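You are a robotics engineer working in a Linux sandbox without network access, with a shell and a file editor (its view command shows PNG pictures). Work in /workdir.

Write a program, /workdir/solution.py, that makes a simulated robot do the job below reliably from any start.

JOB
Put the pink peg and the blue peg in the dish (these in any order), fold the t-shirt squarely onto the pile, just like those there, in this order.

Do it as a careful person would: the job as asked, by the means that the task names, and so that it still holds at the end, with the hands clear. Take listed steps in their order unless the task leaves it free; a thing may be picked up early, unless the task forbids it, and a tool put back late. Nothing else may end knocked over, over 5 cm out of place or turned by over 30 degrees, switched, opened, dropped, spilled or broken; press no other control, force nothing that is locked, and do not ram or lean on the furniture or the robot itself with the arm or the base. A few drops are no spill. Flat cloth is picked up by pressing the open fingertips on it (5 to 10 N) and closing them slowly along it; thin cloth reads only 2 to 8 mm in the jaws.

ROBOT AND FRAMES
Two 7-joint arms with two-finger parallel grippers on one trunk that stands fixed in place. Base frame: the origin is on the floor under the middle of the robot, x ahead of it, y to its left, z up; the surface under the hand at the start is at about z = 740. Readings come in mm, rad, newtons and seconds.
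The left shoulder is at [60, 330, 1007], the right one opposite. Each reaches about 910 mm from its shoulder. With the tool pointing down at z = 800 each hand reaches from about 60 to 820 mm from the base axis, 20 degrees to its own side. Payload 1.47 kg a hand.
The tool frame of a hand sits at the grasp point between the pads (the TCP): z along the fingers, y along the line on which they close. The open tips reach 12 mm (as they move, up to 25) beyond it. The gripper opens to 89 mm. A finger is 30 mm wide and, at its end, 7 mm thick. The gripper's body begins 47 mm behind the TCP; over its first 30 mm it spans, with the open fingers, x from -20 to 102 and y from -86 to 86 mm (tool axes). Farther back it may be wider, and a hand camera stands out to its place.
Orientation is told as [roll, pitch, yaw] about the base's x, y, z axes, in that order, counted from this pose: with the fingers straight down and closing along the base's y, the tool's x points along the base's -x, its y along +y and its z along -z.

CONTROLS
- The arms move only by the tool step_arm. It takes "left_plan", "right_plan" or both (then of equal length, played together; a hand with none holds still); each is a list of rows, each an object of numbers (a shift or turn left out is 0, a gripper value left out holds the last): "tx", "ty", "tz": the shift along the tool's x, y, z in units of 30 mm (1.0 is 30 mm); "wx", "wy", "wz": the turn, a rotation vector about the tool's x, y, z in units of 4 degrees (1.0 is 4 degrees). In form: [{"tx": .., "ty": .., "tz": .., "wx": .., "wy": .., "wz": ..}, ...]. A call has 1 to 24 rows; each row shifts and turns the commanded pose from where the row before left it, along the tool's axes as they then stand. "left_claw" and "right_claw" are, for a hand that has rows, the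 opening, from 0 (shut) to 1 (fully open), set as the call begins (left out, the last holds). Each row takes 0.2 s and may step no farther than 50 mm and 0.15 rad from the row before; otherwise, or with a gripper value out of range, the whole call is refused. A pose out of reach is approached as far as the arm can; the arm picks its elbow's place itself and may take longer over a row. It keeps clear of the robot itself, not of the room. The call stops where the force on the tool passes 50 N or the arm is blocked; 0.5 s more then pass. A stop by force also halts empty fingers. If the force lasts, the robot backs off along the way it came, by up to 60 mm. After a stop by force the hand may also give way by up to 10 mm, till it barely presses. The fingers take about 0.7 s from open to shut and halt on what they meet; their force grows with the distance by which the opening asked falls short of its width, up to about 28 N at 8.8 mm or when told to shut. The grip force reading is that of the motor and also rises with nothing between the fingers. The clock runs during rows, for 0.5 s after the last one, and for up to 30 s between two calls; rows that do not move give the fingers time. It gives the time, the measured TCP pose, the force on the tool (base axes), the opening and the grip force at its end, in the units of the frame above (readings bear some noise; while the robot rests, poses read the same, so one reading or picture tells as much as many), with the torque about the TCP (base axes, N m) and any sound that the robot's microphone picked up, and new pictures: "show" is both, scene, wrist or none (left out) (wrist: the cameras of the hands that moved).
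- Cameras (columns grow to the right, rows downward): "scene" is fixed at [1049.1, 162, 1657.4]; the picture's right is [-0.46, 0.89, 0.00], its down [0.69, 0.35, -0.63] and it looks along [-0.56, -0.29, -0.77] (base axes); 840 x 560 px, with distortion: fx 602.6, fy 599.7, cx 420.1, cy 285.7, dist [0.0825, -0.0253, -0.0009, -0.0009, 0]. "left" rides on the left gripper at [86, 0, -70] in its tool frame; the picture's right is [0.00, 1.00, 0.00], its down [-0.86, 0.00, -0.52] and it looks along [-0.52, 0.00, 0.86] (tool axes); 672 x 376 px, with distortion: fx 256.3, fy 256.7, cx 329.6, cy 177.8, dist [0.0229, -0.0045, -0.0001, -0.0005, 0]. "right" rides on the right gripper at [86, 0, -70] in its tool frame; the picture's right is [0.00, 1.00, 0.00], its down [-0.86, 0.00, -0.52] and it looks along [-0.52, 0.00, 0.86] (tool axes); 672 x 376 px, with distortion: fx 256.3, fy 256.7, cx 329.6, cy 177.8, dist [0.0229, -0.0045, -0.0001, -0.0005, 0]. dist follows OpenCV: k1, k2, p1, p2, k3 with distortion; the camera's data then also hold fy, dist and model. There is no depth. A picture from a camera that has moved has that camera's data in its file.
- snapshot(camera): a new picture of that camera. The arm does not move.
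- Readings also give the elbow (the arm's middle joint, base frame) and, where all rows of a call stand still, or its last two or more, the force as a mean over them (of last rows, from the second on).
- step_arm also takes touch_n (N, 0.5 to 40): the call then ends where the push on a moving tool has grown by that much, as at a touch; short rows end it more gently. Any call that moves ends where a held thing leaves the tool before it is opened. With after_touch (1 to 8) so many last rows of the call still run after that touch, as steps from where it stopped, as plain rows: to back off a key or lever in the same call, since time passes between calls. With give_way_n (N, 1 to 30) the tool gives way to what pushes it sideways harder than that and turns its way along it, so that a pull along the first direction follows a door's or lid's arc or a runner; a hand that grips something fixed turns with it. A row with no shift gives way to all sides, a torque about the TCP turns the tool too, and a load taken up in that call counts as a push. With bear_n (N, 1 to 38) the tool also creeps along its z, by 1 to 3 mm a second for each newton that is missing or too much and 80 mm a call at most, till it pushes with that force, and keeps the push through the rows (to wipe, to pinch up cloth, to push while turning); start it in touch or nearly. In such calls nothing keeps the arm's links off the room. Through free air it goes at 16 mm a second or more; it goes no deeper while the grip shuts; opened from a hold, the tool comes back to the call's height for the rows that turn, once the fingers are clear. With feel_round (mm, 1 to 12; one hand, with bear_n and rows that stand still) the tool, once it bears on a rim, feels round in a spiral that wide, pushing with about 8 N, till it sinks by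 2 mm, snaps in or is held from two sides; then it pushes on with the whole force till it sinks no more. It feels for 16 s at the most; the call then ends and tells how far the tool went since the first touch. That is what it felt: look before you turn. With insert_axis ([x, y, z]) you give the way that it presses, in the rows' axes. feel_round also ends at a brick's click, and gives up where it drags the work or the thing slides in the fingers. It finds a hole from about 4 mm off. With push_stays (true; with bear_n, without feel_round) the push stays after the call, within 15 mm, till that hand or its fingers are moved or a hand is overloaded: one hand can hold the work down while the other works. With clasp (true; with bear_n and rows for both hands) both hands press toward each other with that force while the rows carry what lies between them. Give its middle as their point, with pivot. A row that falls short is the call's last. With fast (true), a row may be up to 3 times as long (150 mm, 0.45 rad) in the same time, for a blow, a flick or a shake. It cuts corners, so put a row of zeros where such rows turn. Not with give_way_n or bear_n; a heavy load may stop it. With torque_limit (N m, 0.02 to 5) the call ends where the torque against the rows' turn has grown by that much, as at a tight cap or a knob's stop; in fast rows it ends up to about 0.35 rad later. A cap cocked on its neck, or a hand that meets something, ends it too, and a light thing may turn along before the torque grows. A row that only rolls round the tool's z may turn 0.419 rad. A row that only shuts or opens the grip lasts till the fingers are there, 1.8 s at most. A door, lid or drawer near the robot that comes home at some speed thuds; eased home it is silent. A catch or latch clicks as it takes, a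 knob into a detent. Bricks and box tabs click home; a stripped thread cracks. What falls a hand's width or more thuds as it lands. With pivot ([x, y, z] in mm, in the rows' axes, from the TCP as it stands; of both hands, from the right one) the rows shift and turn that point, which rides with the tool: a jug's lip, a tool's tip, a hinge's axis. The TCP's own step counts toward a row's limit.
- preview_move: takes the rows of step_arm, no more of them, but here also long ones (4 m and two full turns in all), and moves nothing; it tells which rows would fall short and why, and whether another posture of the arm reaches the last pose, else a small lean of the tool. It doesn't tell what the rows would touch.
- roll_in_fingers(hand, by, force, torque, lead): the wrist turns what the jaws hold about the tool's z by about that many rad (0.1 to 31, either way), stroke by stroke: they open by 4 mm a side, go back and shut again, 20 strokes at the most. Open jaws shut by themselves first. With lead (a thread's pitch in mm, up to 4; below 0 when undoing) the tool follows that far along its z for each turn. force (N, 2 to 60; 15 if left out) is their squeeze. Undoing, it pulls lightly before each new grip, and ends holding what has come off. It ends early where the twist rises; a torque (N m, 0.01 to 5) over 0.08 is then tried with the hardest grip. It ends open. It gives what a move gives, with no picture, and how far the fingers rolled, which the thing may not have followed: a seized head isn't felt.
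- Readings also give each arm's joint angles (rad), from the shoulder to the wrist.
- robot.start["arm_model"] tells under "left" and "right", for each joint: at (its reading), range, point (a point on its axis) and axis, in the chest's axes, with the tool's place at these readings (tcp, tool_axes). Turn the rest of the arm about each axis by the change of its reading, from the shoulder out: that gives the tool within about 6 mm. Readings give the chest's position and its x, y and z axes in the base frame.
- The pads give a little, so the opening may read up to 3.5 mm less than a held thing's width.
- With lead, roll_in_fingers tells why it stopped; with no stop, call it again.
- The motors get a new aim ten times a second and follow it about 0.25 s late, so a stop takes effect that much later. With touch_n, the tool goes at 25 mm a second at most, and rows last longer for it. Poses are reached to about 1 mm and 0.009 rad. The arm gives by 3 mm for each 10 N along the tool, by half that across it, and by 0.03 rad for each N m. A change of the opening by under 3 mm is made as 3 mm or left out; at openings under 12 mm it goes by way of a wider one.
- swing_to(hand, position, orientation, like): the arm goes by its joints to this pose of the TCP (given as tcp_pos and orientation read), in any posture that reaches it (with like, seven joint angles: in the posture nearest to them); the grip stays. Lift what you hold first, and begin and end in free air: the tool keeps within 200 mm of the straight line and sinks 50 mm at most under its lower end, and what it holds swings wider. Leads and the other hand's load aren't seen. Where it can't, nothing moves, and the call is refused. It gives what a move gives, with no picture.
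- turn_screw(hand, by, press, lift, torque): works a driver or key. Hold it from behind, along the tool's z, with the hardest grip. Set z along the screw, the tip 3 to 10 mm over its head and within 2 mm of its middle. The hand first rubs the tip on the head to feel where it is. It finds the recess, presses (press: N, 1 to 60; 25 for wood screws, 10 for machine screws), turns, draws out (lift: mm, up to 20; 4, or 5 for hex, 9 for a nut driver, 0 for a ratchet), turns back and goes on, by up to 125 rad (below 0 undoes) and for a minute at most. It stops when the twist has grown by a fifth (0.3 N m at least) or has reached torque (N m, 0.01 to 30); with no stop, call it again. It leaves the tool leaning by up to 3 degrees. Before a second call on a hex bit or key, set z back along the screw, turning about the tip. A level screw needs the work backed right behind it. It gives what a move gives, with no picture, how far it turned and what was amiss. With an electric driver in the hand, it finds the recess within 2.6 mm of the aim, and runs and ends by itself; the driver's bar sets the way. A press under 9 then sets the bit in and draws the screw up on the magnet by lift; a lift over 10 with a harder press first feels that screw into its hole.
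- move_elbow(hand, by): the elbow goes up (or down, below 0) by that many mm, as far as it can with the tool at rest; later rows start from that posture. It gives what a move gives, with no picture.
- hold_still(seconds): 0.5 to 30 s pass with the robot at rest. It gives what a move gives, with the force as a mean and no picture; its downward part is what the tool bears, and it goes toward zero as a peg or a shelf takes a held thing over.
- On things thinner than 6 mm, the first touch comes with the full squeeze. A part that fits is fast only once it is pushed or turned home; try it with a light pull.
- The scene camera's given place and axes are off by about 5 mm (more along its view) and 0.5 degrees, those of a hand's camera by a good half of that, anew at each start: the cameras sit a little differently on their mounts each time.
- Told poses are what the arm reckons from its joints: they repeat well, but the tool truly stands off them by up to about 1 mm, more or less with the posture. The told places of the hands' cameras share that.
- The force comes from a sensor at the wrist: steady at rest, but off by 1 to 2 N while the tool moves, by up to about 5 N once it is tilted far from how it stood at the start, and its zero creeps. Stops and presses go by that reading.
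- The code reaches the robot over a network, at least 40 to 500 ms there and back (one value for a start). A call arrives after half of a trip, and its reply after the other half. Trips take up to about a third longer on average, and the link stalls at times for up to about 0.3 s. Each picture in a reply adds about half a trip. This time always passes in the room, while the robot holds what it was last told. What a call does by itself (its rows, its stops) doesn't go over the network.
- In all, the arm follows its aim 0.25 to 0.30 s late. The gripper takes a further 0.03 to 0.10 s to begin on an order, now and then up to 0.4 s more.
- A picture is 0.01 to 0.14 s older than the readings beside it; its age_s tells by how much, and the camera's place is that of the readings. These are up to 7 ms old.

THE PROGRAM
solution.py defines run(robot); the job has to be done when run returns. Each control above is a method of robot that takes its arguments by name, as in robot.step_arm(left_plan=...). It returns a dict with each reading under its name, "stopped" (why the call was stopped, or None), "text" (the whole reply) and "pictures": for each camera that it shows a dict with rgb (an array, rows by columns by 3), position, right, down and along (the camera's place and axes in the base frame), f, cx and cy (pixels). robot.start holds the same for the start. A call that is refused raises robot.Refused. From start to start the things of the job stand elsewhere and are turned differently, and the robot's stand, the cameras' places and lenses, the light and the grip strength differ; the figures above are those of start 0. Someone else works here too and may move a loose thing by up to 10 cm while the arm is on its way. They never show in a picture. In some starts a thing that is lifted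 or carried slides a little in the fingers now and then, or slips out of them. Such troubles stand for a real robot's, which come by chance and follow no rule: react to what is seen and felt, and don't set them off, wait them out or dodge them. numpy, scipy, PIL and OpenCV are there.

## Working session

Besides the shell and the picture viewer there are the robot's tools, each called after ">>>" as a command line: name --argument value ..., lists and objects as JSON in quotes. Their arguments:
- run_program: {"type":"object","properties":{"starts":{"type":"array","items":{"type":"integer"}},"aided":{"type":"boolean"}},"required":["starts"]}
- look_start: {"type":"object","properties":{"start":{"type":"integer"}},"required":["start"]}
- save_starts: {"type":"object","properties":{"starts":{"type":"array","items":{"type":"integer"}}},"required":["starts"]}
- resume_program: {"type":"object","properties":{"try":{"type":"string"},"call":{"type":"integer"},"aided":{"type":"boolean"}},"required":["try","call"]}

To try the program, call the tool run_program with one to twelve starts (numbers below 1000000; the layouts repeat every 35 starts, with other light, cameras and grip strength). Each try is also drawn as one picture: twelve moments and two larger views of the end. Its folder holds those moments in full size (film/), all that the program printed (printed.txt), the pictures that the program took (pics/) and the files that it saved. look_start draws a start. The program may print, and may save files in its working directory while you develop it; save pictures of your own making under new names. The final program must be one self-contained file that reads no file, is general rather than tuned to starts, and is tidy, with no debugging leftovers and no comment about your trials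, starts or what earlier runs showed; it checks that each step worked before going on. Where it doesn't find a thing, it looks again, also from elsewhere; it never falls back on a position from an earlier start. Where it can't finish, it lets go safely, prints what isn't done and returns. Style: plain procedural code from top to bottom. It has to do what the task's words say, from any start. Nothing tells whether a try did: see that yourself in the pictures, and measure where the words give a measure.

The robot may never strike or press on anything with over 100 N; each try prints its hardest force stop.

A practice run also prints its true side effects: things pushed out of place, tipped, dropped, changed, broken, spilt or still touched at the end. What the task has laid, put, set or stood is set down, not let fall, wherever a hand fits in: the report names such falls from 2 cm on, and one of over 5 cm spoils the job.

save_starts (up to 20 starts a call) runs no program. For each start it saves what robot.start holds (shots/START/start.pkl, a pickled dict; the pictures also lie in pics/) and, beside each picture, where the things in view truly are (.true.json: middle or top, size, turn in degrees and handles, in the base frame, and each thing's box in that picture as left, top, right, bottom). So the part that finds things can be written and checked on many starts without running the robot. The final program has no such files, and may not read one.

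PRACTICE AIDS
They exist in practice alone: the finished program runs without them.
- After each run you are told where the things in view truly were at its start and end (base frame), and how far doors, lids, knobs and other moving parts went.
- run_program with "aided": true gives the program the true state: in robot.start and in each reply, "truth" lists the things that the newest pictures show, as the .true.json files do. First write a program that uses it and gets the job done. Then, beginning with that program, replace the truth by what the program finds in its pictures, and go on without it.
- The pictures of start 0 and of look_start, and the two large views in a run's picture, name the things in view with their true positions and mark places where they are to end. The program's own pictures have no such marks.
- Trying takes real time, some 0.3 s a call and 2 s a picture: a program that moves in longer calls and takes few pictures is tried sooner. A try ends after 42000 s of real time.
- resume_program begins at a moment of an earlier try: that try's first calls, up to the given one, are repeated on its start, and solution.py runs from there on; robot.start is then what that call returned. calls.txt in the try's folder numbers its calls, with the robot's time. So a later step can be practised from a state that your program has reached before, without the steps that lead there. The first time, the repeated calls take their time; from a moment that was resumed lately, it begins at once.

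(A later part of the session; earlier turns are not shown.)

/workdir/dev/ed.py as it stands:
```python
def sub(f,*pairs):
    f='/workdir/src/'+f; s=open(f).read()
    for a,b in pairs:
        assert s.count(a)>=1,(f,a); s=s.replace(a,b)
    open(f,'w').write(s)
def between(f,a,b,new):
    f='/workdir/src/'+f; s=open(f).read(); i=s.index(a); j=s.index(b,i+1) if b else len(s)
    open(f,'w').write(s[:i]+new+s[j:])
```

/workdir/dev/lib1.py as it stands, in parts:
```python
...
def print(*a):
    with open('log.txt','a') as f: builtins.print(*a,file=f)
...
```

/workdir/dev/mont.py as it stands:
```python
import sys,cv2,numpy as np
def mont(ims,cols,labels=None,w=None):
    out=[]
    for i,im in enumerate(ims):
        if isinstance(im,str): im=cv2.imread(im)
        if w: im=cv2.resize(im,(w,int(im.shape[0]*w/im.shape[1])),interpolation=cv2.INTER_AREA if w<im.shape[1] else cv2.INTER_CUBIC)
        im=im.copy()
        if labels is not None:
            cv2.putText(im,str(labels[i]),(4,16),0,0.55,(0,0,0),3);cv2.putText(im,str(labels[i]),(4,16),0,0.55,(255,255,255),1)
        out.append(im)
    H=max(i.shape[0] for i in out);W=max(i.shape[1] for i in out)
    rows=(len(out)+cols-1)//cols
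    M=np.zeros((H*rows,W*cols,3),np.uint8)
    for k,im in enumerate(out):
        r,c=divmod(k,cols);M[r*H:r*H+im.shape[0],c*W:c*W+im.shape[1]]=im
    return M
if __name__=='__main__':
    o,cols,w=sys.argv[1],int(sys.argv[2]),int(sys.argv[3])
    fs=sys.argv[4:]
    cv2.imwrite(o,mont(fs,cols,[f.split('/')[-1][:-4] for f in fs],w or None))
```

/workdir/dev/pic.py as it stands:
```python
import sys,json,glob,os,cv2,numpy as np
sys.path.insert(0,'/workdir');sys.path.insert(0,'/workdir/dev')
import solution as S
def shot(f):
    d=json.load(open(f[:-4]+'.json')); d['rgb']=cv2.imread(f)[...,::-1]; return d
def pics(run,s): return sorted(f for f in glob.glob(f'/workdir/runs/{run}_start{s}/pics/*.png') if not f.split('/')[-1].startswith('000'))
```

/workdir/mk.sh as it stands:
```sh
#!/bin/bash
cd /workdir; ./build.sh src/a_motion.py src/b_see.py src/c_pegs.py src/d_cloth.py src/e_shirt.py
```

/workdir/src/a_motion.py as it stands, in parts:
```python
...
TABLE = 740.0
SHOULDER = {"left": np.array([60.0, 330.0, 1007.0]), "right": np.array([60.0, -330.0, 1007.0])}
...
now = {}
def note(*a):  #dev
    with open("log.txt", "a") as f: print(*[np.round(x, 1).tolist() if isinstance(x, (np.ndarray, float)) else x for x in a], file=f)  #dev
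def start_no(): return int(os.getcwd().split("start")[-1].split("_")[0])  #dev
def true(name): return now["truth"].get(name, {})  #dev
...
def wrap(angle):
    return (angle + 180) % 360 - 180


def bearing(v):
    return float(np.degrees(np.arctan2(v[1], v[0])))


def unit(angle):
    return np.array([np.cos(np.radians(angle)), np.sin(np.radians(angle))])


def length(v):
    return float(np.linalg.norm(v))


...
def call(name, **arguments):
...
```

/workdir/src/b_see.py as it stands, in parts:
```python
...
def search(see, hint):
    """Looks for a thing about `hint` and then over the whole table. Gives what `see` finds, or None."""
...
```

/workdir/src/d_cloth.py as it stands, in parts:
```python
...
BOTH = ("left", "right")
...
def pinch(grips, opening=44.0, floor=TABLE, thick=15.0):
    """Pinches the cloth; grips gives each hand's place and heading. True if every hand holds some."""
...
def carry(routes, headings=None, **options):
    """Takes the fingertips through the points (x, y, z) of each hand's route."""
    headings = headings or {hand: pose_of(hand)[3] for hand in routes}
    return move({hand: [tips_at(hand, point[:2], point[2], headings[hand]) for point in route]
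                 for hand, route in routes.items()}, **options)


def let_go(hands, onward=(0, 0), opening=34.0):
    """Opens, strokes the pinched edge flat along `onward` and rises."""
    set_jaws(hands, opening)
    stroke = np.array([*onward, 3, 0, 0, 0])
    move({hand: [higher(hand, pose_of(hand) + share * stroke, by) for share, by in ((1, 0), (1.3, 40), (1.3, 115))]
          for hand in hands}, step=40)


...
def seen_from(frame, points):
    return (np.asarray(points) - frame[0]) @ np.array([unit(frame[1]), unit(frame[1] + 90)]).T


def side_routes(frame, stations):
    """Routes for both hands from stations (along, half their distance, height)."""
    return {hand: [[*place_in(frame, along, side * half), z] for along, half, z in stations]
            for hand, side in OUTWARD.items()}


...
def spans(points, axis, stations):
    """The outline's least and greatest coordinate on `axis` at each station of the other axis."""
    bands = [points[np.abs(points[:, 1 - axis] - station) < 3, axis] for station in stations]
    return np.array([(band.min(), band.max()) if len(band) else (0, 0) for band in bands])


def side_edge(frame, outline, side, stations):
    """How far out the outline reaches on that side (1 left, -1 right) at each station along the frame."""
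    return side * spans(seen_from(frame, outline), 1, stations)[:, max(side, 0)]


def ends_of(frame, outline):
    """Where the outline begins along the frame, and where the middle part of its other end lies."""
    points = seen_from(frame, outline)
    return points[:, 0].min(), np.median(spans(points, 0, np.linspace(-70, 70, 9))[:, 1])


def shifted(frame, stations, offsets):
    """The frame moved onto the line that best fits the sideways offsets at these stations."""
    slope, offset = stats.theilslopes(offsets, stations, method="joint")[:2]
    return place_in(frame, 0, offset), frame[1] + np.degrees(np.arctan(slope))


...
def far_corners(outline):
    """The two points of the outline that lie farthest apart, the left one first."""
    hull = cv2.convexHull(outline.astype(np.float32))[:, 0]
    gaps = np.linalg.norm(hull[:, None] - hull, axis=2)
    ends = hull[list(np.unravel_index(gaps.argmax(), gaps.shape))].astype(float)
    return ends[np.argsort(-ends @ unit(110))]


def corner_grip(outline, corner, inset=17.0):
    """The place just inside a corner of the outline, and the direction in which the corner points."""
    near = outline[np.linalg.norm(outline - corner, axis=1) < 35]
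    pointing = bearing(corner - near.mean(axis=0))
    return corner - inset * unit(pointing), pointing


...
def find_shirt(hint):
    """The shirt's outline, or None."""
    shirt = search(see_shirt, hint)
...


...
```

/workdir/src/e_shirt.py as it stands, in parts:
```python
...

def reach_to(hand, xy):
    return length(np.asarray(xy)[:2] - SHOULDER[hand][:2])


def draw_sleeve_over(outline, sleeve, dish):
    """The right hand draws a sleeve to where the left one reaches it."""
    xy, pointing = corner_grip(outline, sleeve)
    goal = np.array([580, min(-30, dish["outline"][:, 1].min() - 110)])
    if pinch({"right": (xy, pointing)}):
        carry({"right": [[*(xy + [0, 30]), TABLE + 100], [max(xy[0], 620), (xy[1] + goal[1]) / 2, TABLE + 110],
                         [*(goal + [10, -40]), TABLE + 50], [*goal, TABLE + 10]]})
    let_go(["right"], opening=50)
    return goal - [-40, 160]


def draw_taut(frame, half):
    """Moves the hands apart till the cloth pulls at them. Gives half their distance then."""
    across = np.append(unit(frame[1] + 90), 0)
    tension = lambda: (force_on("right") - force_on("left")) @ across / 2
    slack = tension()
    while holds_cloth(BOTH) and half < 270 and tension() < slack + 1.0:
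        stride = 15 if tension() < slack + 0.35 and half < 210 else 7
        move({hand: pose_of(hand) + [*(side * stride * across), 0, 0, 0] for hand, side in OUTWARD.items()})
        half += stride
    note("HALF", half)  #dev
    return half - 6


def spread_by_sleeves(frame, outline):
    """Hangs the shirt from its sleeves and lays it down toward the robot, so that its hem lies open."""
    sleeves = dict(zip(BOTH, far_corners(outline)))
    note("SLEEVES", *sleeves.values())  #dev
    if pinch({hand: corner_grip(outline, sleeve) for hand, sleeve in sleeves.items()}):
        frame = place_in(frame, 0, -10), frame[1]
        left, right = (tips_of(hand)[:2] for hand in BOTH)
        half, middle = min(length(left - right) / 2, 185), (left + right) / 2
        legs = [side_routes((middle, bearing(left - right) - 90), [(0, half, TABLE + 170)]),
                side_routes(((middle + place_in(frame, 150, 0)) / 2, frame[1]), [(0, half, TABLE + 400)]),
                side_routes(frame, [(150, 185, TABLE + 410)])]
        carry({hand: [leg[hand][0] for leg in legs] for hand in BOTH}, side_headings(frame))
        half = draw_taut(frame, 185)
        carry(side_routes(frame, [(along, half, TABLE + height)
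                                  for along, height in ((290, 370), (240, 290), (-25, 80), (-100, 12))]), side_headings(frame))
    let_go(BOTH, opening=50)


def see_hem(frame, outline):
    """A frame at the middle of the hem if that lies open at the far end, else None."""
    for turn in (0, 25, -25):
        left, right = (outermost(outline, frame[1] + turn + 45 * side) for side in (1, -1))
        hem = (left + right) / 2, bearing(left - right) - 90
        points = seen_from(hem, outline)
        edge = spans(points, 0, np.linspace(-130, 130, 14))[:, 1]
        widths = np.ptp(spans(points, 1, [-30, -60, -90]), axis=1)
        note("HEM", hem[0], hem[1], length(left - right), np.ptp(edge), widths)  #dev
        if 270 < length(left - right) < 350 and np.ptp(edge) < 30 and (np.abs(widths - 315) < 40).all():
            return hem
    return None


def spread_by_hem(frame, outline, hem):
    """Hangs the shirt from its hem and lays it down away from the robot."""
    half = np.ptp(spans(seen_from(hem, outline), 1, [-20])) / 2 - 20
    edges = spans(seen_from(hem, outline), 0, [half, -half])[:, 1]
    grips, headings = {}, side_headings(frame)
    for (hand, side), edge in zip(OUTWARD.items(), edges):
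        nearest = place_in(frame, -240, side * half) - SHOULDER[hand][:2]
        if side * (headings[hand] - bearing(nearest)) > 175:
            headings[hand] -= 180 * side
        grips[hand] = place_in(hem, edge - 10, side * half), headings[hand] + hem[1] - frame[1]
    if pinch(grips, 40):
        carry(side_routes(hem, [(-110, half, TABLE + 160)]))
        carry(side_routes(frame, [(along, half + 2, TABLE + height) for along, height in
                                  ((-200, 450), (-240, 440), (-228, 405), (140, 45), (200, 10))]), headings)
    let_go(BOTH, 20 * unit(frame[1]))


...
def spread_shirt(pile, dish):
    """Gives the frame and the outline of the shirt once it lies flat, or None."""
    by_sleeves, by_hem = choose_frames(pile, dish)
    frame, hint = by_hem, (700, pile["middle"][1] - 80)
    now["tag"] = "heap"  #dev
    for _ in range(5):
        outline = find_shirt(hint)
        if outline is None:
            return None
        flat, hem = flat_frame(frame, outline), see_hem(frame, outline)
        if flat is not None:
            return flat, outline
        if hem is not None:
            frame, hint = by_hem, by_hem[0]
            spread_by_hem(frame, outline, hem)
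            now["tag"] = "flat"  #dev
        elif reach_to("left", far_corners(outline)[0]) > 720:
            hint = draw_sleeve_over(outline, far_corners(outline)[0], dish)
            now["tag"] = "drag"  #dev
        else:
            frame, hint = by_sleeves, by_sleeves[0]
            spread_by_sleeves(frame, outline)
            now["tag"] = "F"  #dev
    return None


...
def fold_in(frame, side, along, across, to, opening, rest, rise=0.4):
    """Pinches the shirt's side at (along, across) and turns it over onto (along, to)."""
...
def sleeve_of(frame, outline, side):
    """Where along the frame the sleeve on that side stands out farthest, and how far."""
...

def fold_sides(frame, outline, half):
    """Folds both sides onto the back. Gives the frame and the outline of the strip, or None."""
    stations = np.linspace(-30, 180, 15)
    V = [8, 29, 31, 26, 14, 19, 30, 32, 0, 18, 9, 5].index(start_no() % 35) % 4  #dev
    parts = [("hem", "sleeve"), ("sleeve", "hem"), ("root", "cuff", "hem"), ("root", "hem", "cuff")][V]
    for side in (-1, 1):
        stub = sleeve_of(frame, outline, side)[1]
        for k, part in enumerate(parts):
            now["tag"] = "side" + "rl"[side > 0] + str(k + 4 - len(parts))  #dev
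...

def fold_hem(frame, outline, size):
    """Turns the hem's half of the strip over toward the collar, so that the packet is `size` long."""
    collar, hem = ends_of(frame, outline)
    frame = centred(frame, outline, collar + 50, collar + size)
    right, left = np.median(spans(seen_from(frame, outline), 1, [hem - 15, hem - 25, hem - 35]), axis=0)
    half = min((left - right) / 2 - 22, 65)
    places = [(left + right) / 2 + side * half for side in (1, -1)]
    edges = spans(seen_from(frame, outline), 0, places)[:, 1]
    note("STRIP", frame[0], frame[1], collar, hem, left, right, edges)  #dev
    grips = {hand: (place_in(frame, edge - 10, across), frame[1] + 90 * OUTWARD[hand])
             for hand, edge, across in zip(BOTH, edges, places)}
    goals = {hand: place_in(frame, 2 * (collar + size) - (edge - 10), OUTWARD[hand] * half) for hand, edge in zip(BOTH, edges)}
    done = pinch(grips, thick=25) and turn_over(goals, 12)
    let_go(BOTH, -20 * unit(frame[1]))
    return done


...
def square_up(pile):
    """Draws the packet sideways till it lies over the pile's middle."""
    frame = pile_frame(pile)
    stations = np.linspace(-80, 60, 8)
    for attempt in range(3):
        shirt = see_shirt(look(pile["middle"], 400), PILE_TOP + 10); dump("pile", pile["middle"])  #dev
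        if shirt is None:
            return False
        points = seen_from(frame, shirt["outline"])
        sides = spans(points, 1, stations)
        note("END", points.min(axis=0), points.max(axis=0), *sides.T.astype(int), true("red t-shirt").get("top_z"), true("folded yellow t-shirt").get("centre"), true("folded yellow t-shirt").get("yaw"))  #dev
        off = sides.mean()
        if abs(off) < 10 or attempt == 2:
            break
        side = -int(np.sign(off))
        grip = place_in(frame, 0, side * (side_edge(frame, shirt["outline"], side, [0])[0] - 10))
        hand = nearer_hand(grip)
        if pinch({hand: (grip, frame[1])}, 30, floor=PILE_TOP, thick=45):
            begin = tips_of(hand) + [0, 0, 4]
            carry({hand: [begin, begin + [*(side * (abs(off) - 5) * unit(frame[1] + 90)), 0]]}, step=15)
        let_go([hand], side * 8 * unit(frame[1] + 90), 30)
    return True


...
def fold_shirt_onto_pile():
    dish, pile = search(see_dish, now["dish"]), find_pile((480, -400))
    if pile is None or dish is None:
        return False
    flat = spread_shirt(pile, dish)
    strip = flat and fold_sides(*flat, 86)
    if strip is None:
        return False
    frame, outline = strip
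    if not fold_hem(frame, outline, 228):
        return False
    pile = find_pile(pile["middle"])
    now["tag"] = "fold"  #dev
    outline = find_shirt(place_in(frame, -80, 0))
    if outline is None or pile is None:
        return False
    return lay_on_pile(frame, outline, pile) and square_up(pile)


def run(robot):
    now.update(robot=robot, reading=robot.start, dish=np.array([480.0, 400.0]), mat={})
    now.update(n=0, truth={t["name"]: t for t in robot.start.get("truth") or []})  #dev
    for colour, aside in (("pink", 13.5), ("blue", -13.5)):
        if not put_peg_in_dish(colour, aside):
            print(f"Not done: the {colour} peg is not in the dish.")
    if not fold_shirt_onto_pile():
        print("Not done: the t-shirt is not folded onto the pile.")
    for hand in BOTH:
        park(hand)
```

View /workdir/viz/a.jpg

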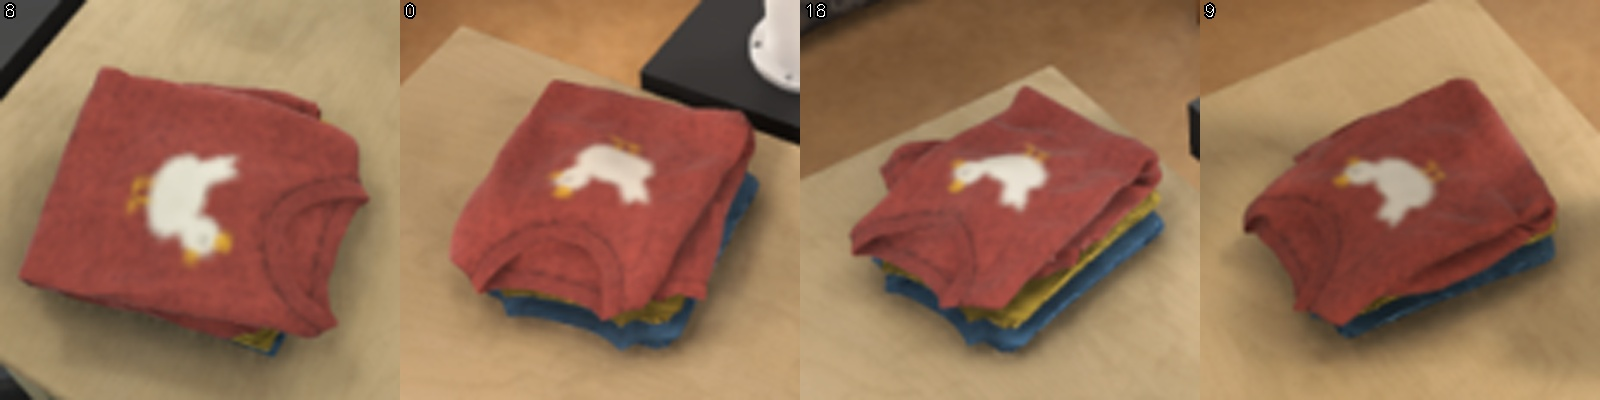

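```bash
cd /workdir && cat > /tmp/h.py <<'E'
import glob,re,os
for d in sorted(glob.glob('/workdir/runs/01[01]_start*')):
    L=open(d+'/log.txt').read().split('\n')
    idx=[i for i,l in enumerate(L) if l.startswith('LOOK flat')]
    if not idx: continue
    c=[(float(re.search(r't=([\d.]+)',l).group(1)),l) for l in L[:idx[0]] if l.startswith('#')]
    two=[k for k,(t,l) in enumerate(c) if ' l [' in l and ' r [' in l]
    ks=two[-5:]
    ts=[c[k][0] for k in ks]
    fr=[f for f in sorted(glob.glob(d+'/film/*.png')) if ts[0]<=int(re.search(r'_(\d+)s',f).group(1))<=ts[-2]]
    print(d[-13:],ts,[f[-11:] for f in fr])
E
python /tmp/h.py; grep -c "^PEG" runs/01[01]_start*/log.txt | awk -F: '{printf $2" "}'
```

```text
ns/010_start0 [167.4, 173.1, 174.8, 177.0, 178.7] []
s/010_start14 [181.8, 188.3, 190.2, 192.4, 194.3] ['07_182s.png']
s/010_start18 [151.2, 156.9, 158.7, 160.8, 162.5] ['07_159s.png']
s/010_start19 [165.4, 171.9, 173.1, 175.0, 179.1] []
s/010_start26 [170.5, 175.9, 178.7, 179.9, 181.5] []
ns/010_start3 [154.7, 161.0, 162.0, 163.3, 165.0] ['07_161s.png']
s/010_start30 [163.5, 169.2, 170.3, 171.7, 174.0] ['07_169s.png']
s/010_start31 [184.0, 189.6, 192.8, 195.1, 197.1] []
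s/010_start32 [172.1, 178.7, 180.5, 182.7, 184.1] []
ns/010_start9 [141.8, 147.4, 148.5, 149.5, 151.1] []
ns/011_start0 [169.6, 175.3, 177.1, 179.2, 181.1] []
s/011_start14 [166.6, 168.8, 174.6, 176.3, 178.4] []
s/011_start18 [147.6, 153.9, 155.6, 157.7, 159.4] []
s/011_start19 [118.8, 125.2, 126.6, 128.8, 130.7] []
s/011_start26 [128.2, 134.4, 135.4, 137.4, 139.8] ['06_134s.png']
s/011_start30 [154.0, 159.7, 160.8, 162.2, 164.8] []
s/011_start31 [153.3, 159.8, 161.7, 163.7, 165.6] []
s/011_start32 [158.5, 160.6, 166.3, 167.7, 169.8] []
ns/011_start5 [113.0, 119.4, 121.0, 122.9, 124.7] []
ns/011_start8 [133.2, 139.6, 141.2, 143.0, 144.7] []
ns/011_start9 [132.9, 139.3, 140.9, 142.8, 144.5] []
2 2 2 2 3 2 2 2 2 2 2 2 3 2 2 2 2 2 2 2 2 2 2 2 
```

```bash
cd /workdir && rm -f viz/a.jpg; python dev/mont.py viz/a.jpg 3 560 runs/010_start14/film/07_182s.png runs/010_start30/film/07_169s.png runs/011_start26/film/06_134s.png; for d in runs/01[01]_start*; do [ $(grep -c "^PEG" $d/log.txt) = 3 ] && echo $d && grep -E "^(PEG|DISH)" $d/log.txt; done;  sed -n '/^LOOK F/,/^LOOK flat/p' runs/011_start26/log.txt | cut -c1-190 | grep -v ^HEM
```

```text
runs/010_start26
PEG pink [374.9, 521.9] 35.2 102.0 18.9 [376.0, 519.0, 754.0] 36.0
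DISH [543.9, 575.5] 104.0 149.5 89.8 [547.0, 572.0, 760.0] -76.0
PEG blue [334.3, 578.4] 35.5 100.6 18.0 [335.0, 576.0, 754.0] 36.0
DISH [541.6, 575.4] 104.0 149.5 90.3 [545.0, 572.0, 760.0] -76.0
PEG blue [379.9, 582.8] 58.4 100.0 18.2 [382.0, 580.0, 754.0] 59.0
DISH [541.5, 575.1] 104.0 149.9 89.8 [545.0, 572.0, 760.0] -76.0
runs/011_start0
PEG pink [294.0, 284.0] 45.0 103.8 19.0 [292.0, 283.0, 754.0] -133.0
DISH [522.3, 306.2] 122.0 150.4 90.8 [521.0, 309.0, 760.0] -58.0
PEG blue [345.3, 236.7] 46.8 101.4 18.6 [343.0, 235.0, 754.0] -133.0
PEG blue [321.2, 255.5] 51.3 101.3 18.2 [319.0, 254.0, 754.0] -129.0
DISH [521.8, 306.2] 121.8 151.0 91.0 [521.0, 309.0, 760.0] -58.0
LOOK F 2 [[680, 316, 742], [570, 24, 742], [314, 43, 746], [431, 478, 753]] [471, 238, 746] 0.7 770.0
FLAT [625.3, 183.5] -20.1 300.4 [361.4, 315.1, 315.8, 316.5, 317.7, 317.7, 313.2, 310.0]
#77 swin t=115.2 real=8  
#78 swin t=118.2 real=8  
#79 step t=120.6 real=14 l [663, 310, 780, 70, 0, 0] F[-0.4, -0.4, -0.2] w40.0 r [569, 56, 779, 70, 0, 0] F[0.0, 0.2, 0.0] w39.6  
#80 step t=122.2 real=31 l [664, 310, 767, 70, 0, 0] F[-0.3, 0.1, 0.9] w40.0 stopped in row 5 (left hand): the force on the tool changed by as much as was asked; the commanded p 
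#81 step t=123.8 real=36 r [569, 56, 767, 70, 0, 0] F[0.1, 0.2, 1.6] w39.6 stopped in row 5 (right hand): the force on the tool changed by as much as was asked; the commanded  
#82 step t=124.6 real=17 l [664, 310, 766, 70, 0, 0] F[-0.5, -0.3, 2.5] w40.0 r [569, 56, 767, 70, 0, 0] F[-0.3, -0.4, 3.3] w39.6  
#83 step t=125.8 real=35 l [665, 310, 767, 70, 0, 0] F[-1.3, 0.0, 3.8] w3.2 r [569, 57, 767, 70, 0, 0] F[0.1, 0.9, 3.6] w3.2  
#84 step t=128.2 real=66 l [567, 344, 923, 70, 0, 0] F[-0.4, -0.3, 0.0] w3.2 r [474, 90, 921, 70, 0, 0] F[0.3, 0.3, -0.1] w3.2  
#85 step t=134.4 real=140 l [696, 282, 792, 70, 0, 0] F[-0.3, -0.6, -0.3] w3.2 r [602, 24, 793, 70, 0, 0] F[0.0, 0.2, -0.1] w3.2  
#86 step t=135.4 real=29 l [723, 271, 774, 70, 0, 0] F[-0.4, -0.5, -0.2] w3.2 r [630, 13, 774, 70, 0, 0] F[-0.1, 0.1, -0.1] w3.2  
#87 step t=137.4 real=50 l [724, 271, 774, 70, 0, 0] F[-0.1, -0.2, 0.0] w34.0 r [630, 13, 775, 70, 0, 0] F[-0.1, 0.0, 0.0] w34.0  
#88 step t=139.8 real=22 l [748, 262, 893, 70, 2, 0] F[-0.2, -0.1, -0.1] w34.0 r [655, 4, 893, 70, 0, 0] F[-0.1, 0.3, -0.1] w34.0  
#89 swin t=142.2 real=6  
#90 swin t=144.7 real=6  
#91 step t=145.9 real=3 l [425, 210, 1220, 0, 31, 0] F[0.3, 0.1, -0.4] w88.4  
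#92 snap t=145.9 real=1  PIC
LOOK flat 3 [[743, 277, 743], [640, -20, 748], [354, 69, 748], [478, 379, 752]] [302, 271, 742] 0.9 772.0
```

View /workdir/viz/a.jpg

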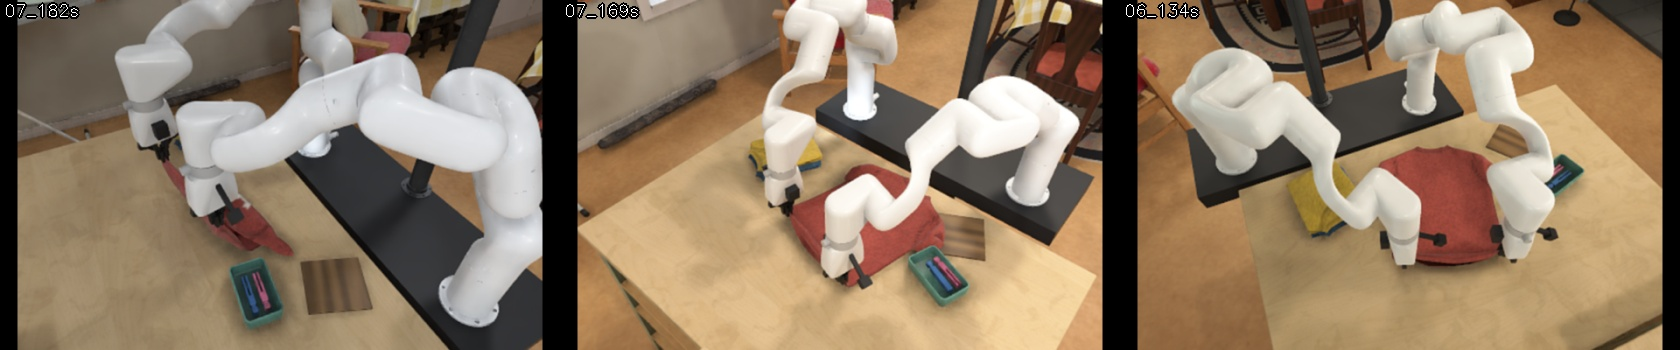

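```bash
cd /workdir
cat dev/ed.py; PYTHONPATH=dev python - <<'E'
from ed import *
sub('d_cloth.py',
("def corner_grip(outline, corner, inset=17.0):\n    \"\"\"The place just inside a corner of the outline, and the direction in which the corner points.\"\"\"\n    near = outline[np.linalg.norm(outline - corner, axis=1) < 35]\n    pointing = bearing(corner - near.mean(axis=0))\n    return corner - inset * unit(pointing), pointing\n",
'''def corner_grip(hand, outline, corner, inset):
    """The place just inside a corner of the outline, and a heading as nearly along the corner as the arm allows."""
    near = outline[np.linalg.norm(outline - corner, axis=1) < 35]
    pointing = bearing(corner - near.mean(axis=0))
    xy = corner - inset * unit(pointing)
    arm = bearing(xy - SHOULDER[hand][:2])
    freedom = np.interp(reach_to(hand, xy), [725, 770], [60, 25])
    if reach_to(hand, xy) > 725 and abs(wrap(pointing - arm)) < 90:
        pointing = arm + np.clip(wrap(pointing - arm), -freedom, freedom)
    return xy, pointing
'''))
between('e_shirt.py','def draw_sleeve_over','def draw_taut','''def draw_sleeve_over(outline, sleeve, dish):
    """Draws the left sleeve out of the heap, to where the left hand reaches it. Gives the shirt's new place."""
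    hand = "left" if reach_to("left", sleeve) < 660 else "right"
    xy, pointing = corner_grip(hand, outline, sleeve, INSET)
    goal = np.array([570, min(max(-30, xy[1] + 230), dish["outline"][:, 1].min() - 110)])
    if pinch({hand: (xy, pointing)}, 36):
        carry({hand: [[*(xy + [0, 30]), TABLE + 100], [max(xy[0], 620), (xy[1] + goal[1]) / 2, TABLE + 110],
                      [*(goal + [10, -60]), TABLE + 50], [*goal, TABLE + 8]]})
    let_go([hand], (0, 15), opening=40)
    return goal - [-40, 160]


''')
sub('e_shirt.py',
("if pinch({hand: corner_grip(outline, sleeve) for hand, sleeve in sleeves.items()}):","if pinch({hand: corner_grip(hand, outline, sleeve, INSET + 4 * (hand == \"right\")) for hand, sleeve in sleeves.items()}, 36):"),
("    let_go(BOTH, opening=50)\n","    let_go(BOTH, opening=40)\n"),
("if 270 < length(left - right) < 350 and np.ptp(edge) < 30 and (np.abs(widths - 315) < 40).all():","if (270 < length(left - right) < 350 and np.ptp(edge) < 30 and (np.abs(widths - 315) < 40).all()\n                and points[:, 0].min() < -245):"),
("""        carry(side_routes(hem, [(-110, half, TABLE + 160)]))
        carry(side_routes(frame, [(along, half + 2, TABLE + height) for along, height in
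                                  ((-200, 450), (-240, 440), (-228, 405), (140, 45), (200, 10))]), headings)
""","""        body = -np.median(spans(seen_from(hem, outline), 0, np.linspace(-70, 70, 9))[:, 0])
        legs = lambda frame, stations: side_routes(frame, [(along, half + 2, TABLE + height) for along, height in stations])
        P = now["V"] % 4  #dev
        peel = [(-110, 150), (40 - body, body - 35)]
        if P == 0:
            carry(legs(hem, peel + [(-body - 90, body - 50)])); peep("top")
            carry(legs(frame, [(-130, body - 10), (140, 55), (200, 10)]), headings)
        elif P == 1:
            carry(legs(hem, peel + [(-body - 90, body - 50)])); peep("top")
            carry(legs(frame, [(-170, 360), (140, 45), (200, 10)]), headings)
        elif P == 2:
            carry(legs(hem, peel + [(10 - body, body), (30 - body, 450)])); peep("top")
            carry(legs(frame, [(-240, 450), (-228, 405), (140, 45), (200, 10)]), headings)
        else:
            carry(legs(hem, peel + [(-body - 60, 340)])); 
            carry(legs(frame, [(-220, 290), (-40, 290), (-40, 450), (-240, 450)]), headings); peep("top")
            carry(legs(frame, [(-228, 405), (140, 45), (200, 10)]), headings)
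"""),
("""        elif reach_to("left", far_corners(outline)[0]) > 720:""","""        elif reach_to("left", far_corners(outline)[0]) > 720 or length(np.subtract(*far_corners(outline))) < 290:"""),
("def reach_to(hand, xy):","INSET = 9\n\n\ndef peep(tag):  #dev\n    cv2.imwrite(\"y_%s.png\" % tag, call(\"snapshot\", camera=\"scene\")[\"pictures\"][\"scene\"][\"rgb\"][..., ::-1])  #dev\n\n\ndef reach_to(hand, xy):"),
("    now.update(n=0,","    now[\"V\"] = LAYOUTS.index(start_no() % 35) if start_no() % 35 in LAYOUTS else 0  #dev\n    now.update(n=0,"),
("def run(robot):","LAYOUTS = [0, 18, 9, 5, 19, 29, 8, 31, 26, 30, 32, 3]  #dev\ndef run(robot):"),
)
between('e_shirt.py','def fold_sides','def fold_hem','''def fold_sides(frame, outline):
    """Folds both sides onto the back. Gives the frame and the outline of the strip, or None."""
    stations = np.linspace(-30, 180, 15)
    for side in (-1, 1):
        sleeve = sleeve_of(frame, outline, side)[1]
        for k, part in enumerate(("hem", "sleeve")):
            now["tag"] = "side" + "rl"[side > 0] + str(k + 2)  #dev
            for inset, opening in ((8, 24), (12, 36)):
                if part == "hem":
                    along = ends_of(frame, outline)[1] - 20
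                    edge = side_edge(frame, outline, side, [along])[0]
                    done = fold_in(frame, side, along, edge - inset, 152 - edge + inset, opening, 11)
                else:
                    along, edge = sleeve_of(frame, outline, side)
                    done = fold_in(frame, side, along, edge - inset, 180 - sleeve + inset, opening, 20)
                before, outline = outline, find_shirt(frame[0])
                if outline is None:
                    return None
                moved = side_edge(frame, outline, -side, stations) - side_edge(frame, before, -side, stations)
                frame = shifted(frame, stations, -side * moved)
                note("SIDE", side, part, done, along, edge, frame[0], frame[1], *[side_edge(frame, outline, s, np.linspace(-180, 180, 7)).astype(int) for s in (1, -1)], true("red t-shirt").get("top_z"))  #dev
                if done:
                    break
    return frame, outline


''')
sub('e_shirt.py',("fold_sides(*flat, 86)","fold_sides(*flat)"),("half = min((left - right) / 2 - 22, 65)","half = np.clip((left - right) / 2 - 22, 54, 65)"),
("        if abs(off) < 10 or attempt == 2:","        if True:"))
E
./mk.sh; cat /tmp/t.py; python /tmp/t.py 2>&1 | tail -5
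```

```text
def sub(f,*pairs):
    f='/workdir/src/'+f; s=open(f).read()
    for a,b in pairs:
        assert s.count(a)>=1,(f,a); s=s.replace(a,b)
    open(f,'w').write(s)
def between(f,a,b,new):
    f='/workdir/src/'+f; s=open(f).read(); i=s.index(a); j=s.index(b,i+1) if b else len(s)
    open(f,'w').write(s[:i]+new+s[j:])
built
import sys;sys.path.insert(0,'/workdir/dev')
from pic import *
os.chdir('/tmp')
S.note=lambda *a:None
F=(np.array([480.,0]),0.)
for s in ():
    out=[]
    for f in pics('008',s)[-9:]:
        sh=S.see_shirt(S.with_tints(shot(f)))
        if sh is None: out.append('-');continue
        h=S.see_hem(F,sh['outline']);fl=S.flat_frame(F,sh['outline'])
        out.append(f.split('/')[-1][:3]+('' if h is None else 'H')+('' if fl is None else 'F%s %.1f'%(fl[0].astype(int),fl[1])))
    print(s,out)
# fake sequence
import fake
from importlib import reload
reload(S)
P=pics('008',18); g=lambda n:[f for f in P if f.split('/')[-1].startswith(n)][0]
seq={'heap':'054','drag':'056','F':'069','flat':'091'}
os.makedirs('/tmp/fake_start18',exist_ok=True);os.chdir('/tmp/fake_start18');open('log.txt','w')
print([f.split('/')[-1] for f in P[-10:]])
class Fk(fake.Fake):
    def snapshot(s,camera):
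        t=S.now.get('tag'); import inspect
        fn=[x.function for x in inspect.stack()]
        if 'find_shirt' in fn or 'fold_in' in fn:
            n={'heap':'056','drag':'069','F':'091','flat':'106','sider1':'106','sider2':'106','sider3':'119','sidel1':'119','sidel2':'119','sidel3':'132','fold':'146'}[t]
            return {'pictures':{camera:shot(g(n))}}
        return {'pictures':{camera:s.start['pictures']['scene']}}
S.put_peg_in_dish=lambda *a:True
S.run(Fk(18))
['056_right.png', '069_right.png', '091_right.png', '106_right.png', '119_right.png', '132_right.png', '133_right.png', '146_right.png', '148_right.png', '163_right.png']
```

```bash
cd /workdir && grep -cE "^#" /tmp/fake_start18/log.txt; grep -E "^(SIDE|STRIP|PACKET|END|LOOK)" /tmp/fake_start18/log.txt | cut -c1-90
```

```text
142
LOOK heap 1 [[646, -408, 741], [718, -398, 741], [777, -499, 741], [668, -326, 741]] [809,
LOOK drag 2 [[646, -408, 741], [718, -398, 741], [777, -499, 741], [668, -326, 741]] [809,
LOOK F 3 [[646, -408, 741], [718, -398, 741], [777, -499, 741], [668, -326, 741]] [809, -4
LOOK flat 4 [[646, -408, 741], [718, -398, 741], [777, -499, 741], [668, -326, 741]] [809,
LOOK sider2 5 [[646, -408, 741], [718, -398, 741], [777, -499, 741], [668, -326, 741]] [80
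SIDE -1 hem True 188.5 155.0 [469.5, -17.7] -1.0 [92, 193, 196, 157, 158, 155, 154] [125, 
LOOK sider3 6 [[646, -408, 741], [718, -398, 741], [777, -499, 741], [668, -326, 741]] [80
SIDE -1 sleeve True -64.5 206.3 [469.3, -29.5] -2.2 [52, 199, 211, 157, 158, 156, 154] [85
LOOK sidel2 7 [[646, -408, 741], [718, -398, 741], [777, -499, 741], [668, -326, 741]] [80
SIDE 1 hem True 200.9 157.4 [469.3, -29.5] -2.2 [52, 199, 211, 157, 158, 156, 154] [85, 83
LOOK sidel3 8 [[646, -408, 741], [718, -398, 741], [777, -499, 741], [668, -326, 741]] [80
SIDE 1 sleeve True -83.3 223.3 [469.6, -23.6] -2.2 [50, 101, 103, 105, 108, 110, 112] [87,
STRIP [470.2, -8.0] 0.9 -199.6 224.0 87.1 -79.1 [226.9, 225.0]
LOOK fold 9 [[646, -408, 741], [718, -398, 741], [777, -499, 741], [668, -326, 741]] [809,
PACKET [470.4, -1.8] 5.0 214.2 [187.0, 186.9, 185.0, 185.0, 187.0] 0 PILE [412.5, -388.2] 
LOOK pile 10 [[646, -408, 741], [718, -398, 741], [777, -499, 741], [668, -326, 741]] [809
END [227.4, -173.8] [407.2, 58.4] [0, 0, 0, 0, 0, 0, 0, 0] [0, 0, 0, 0, 0, 0, 0, 0] 851.0 
```

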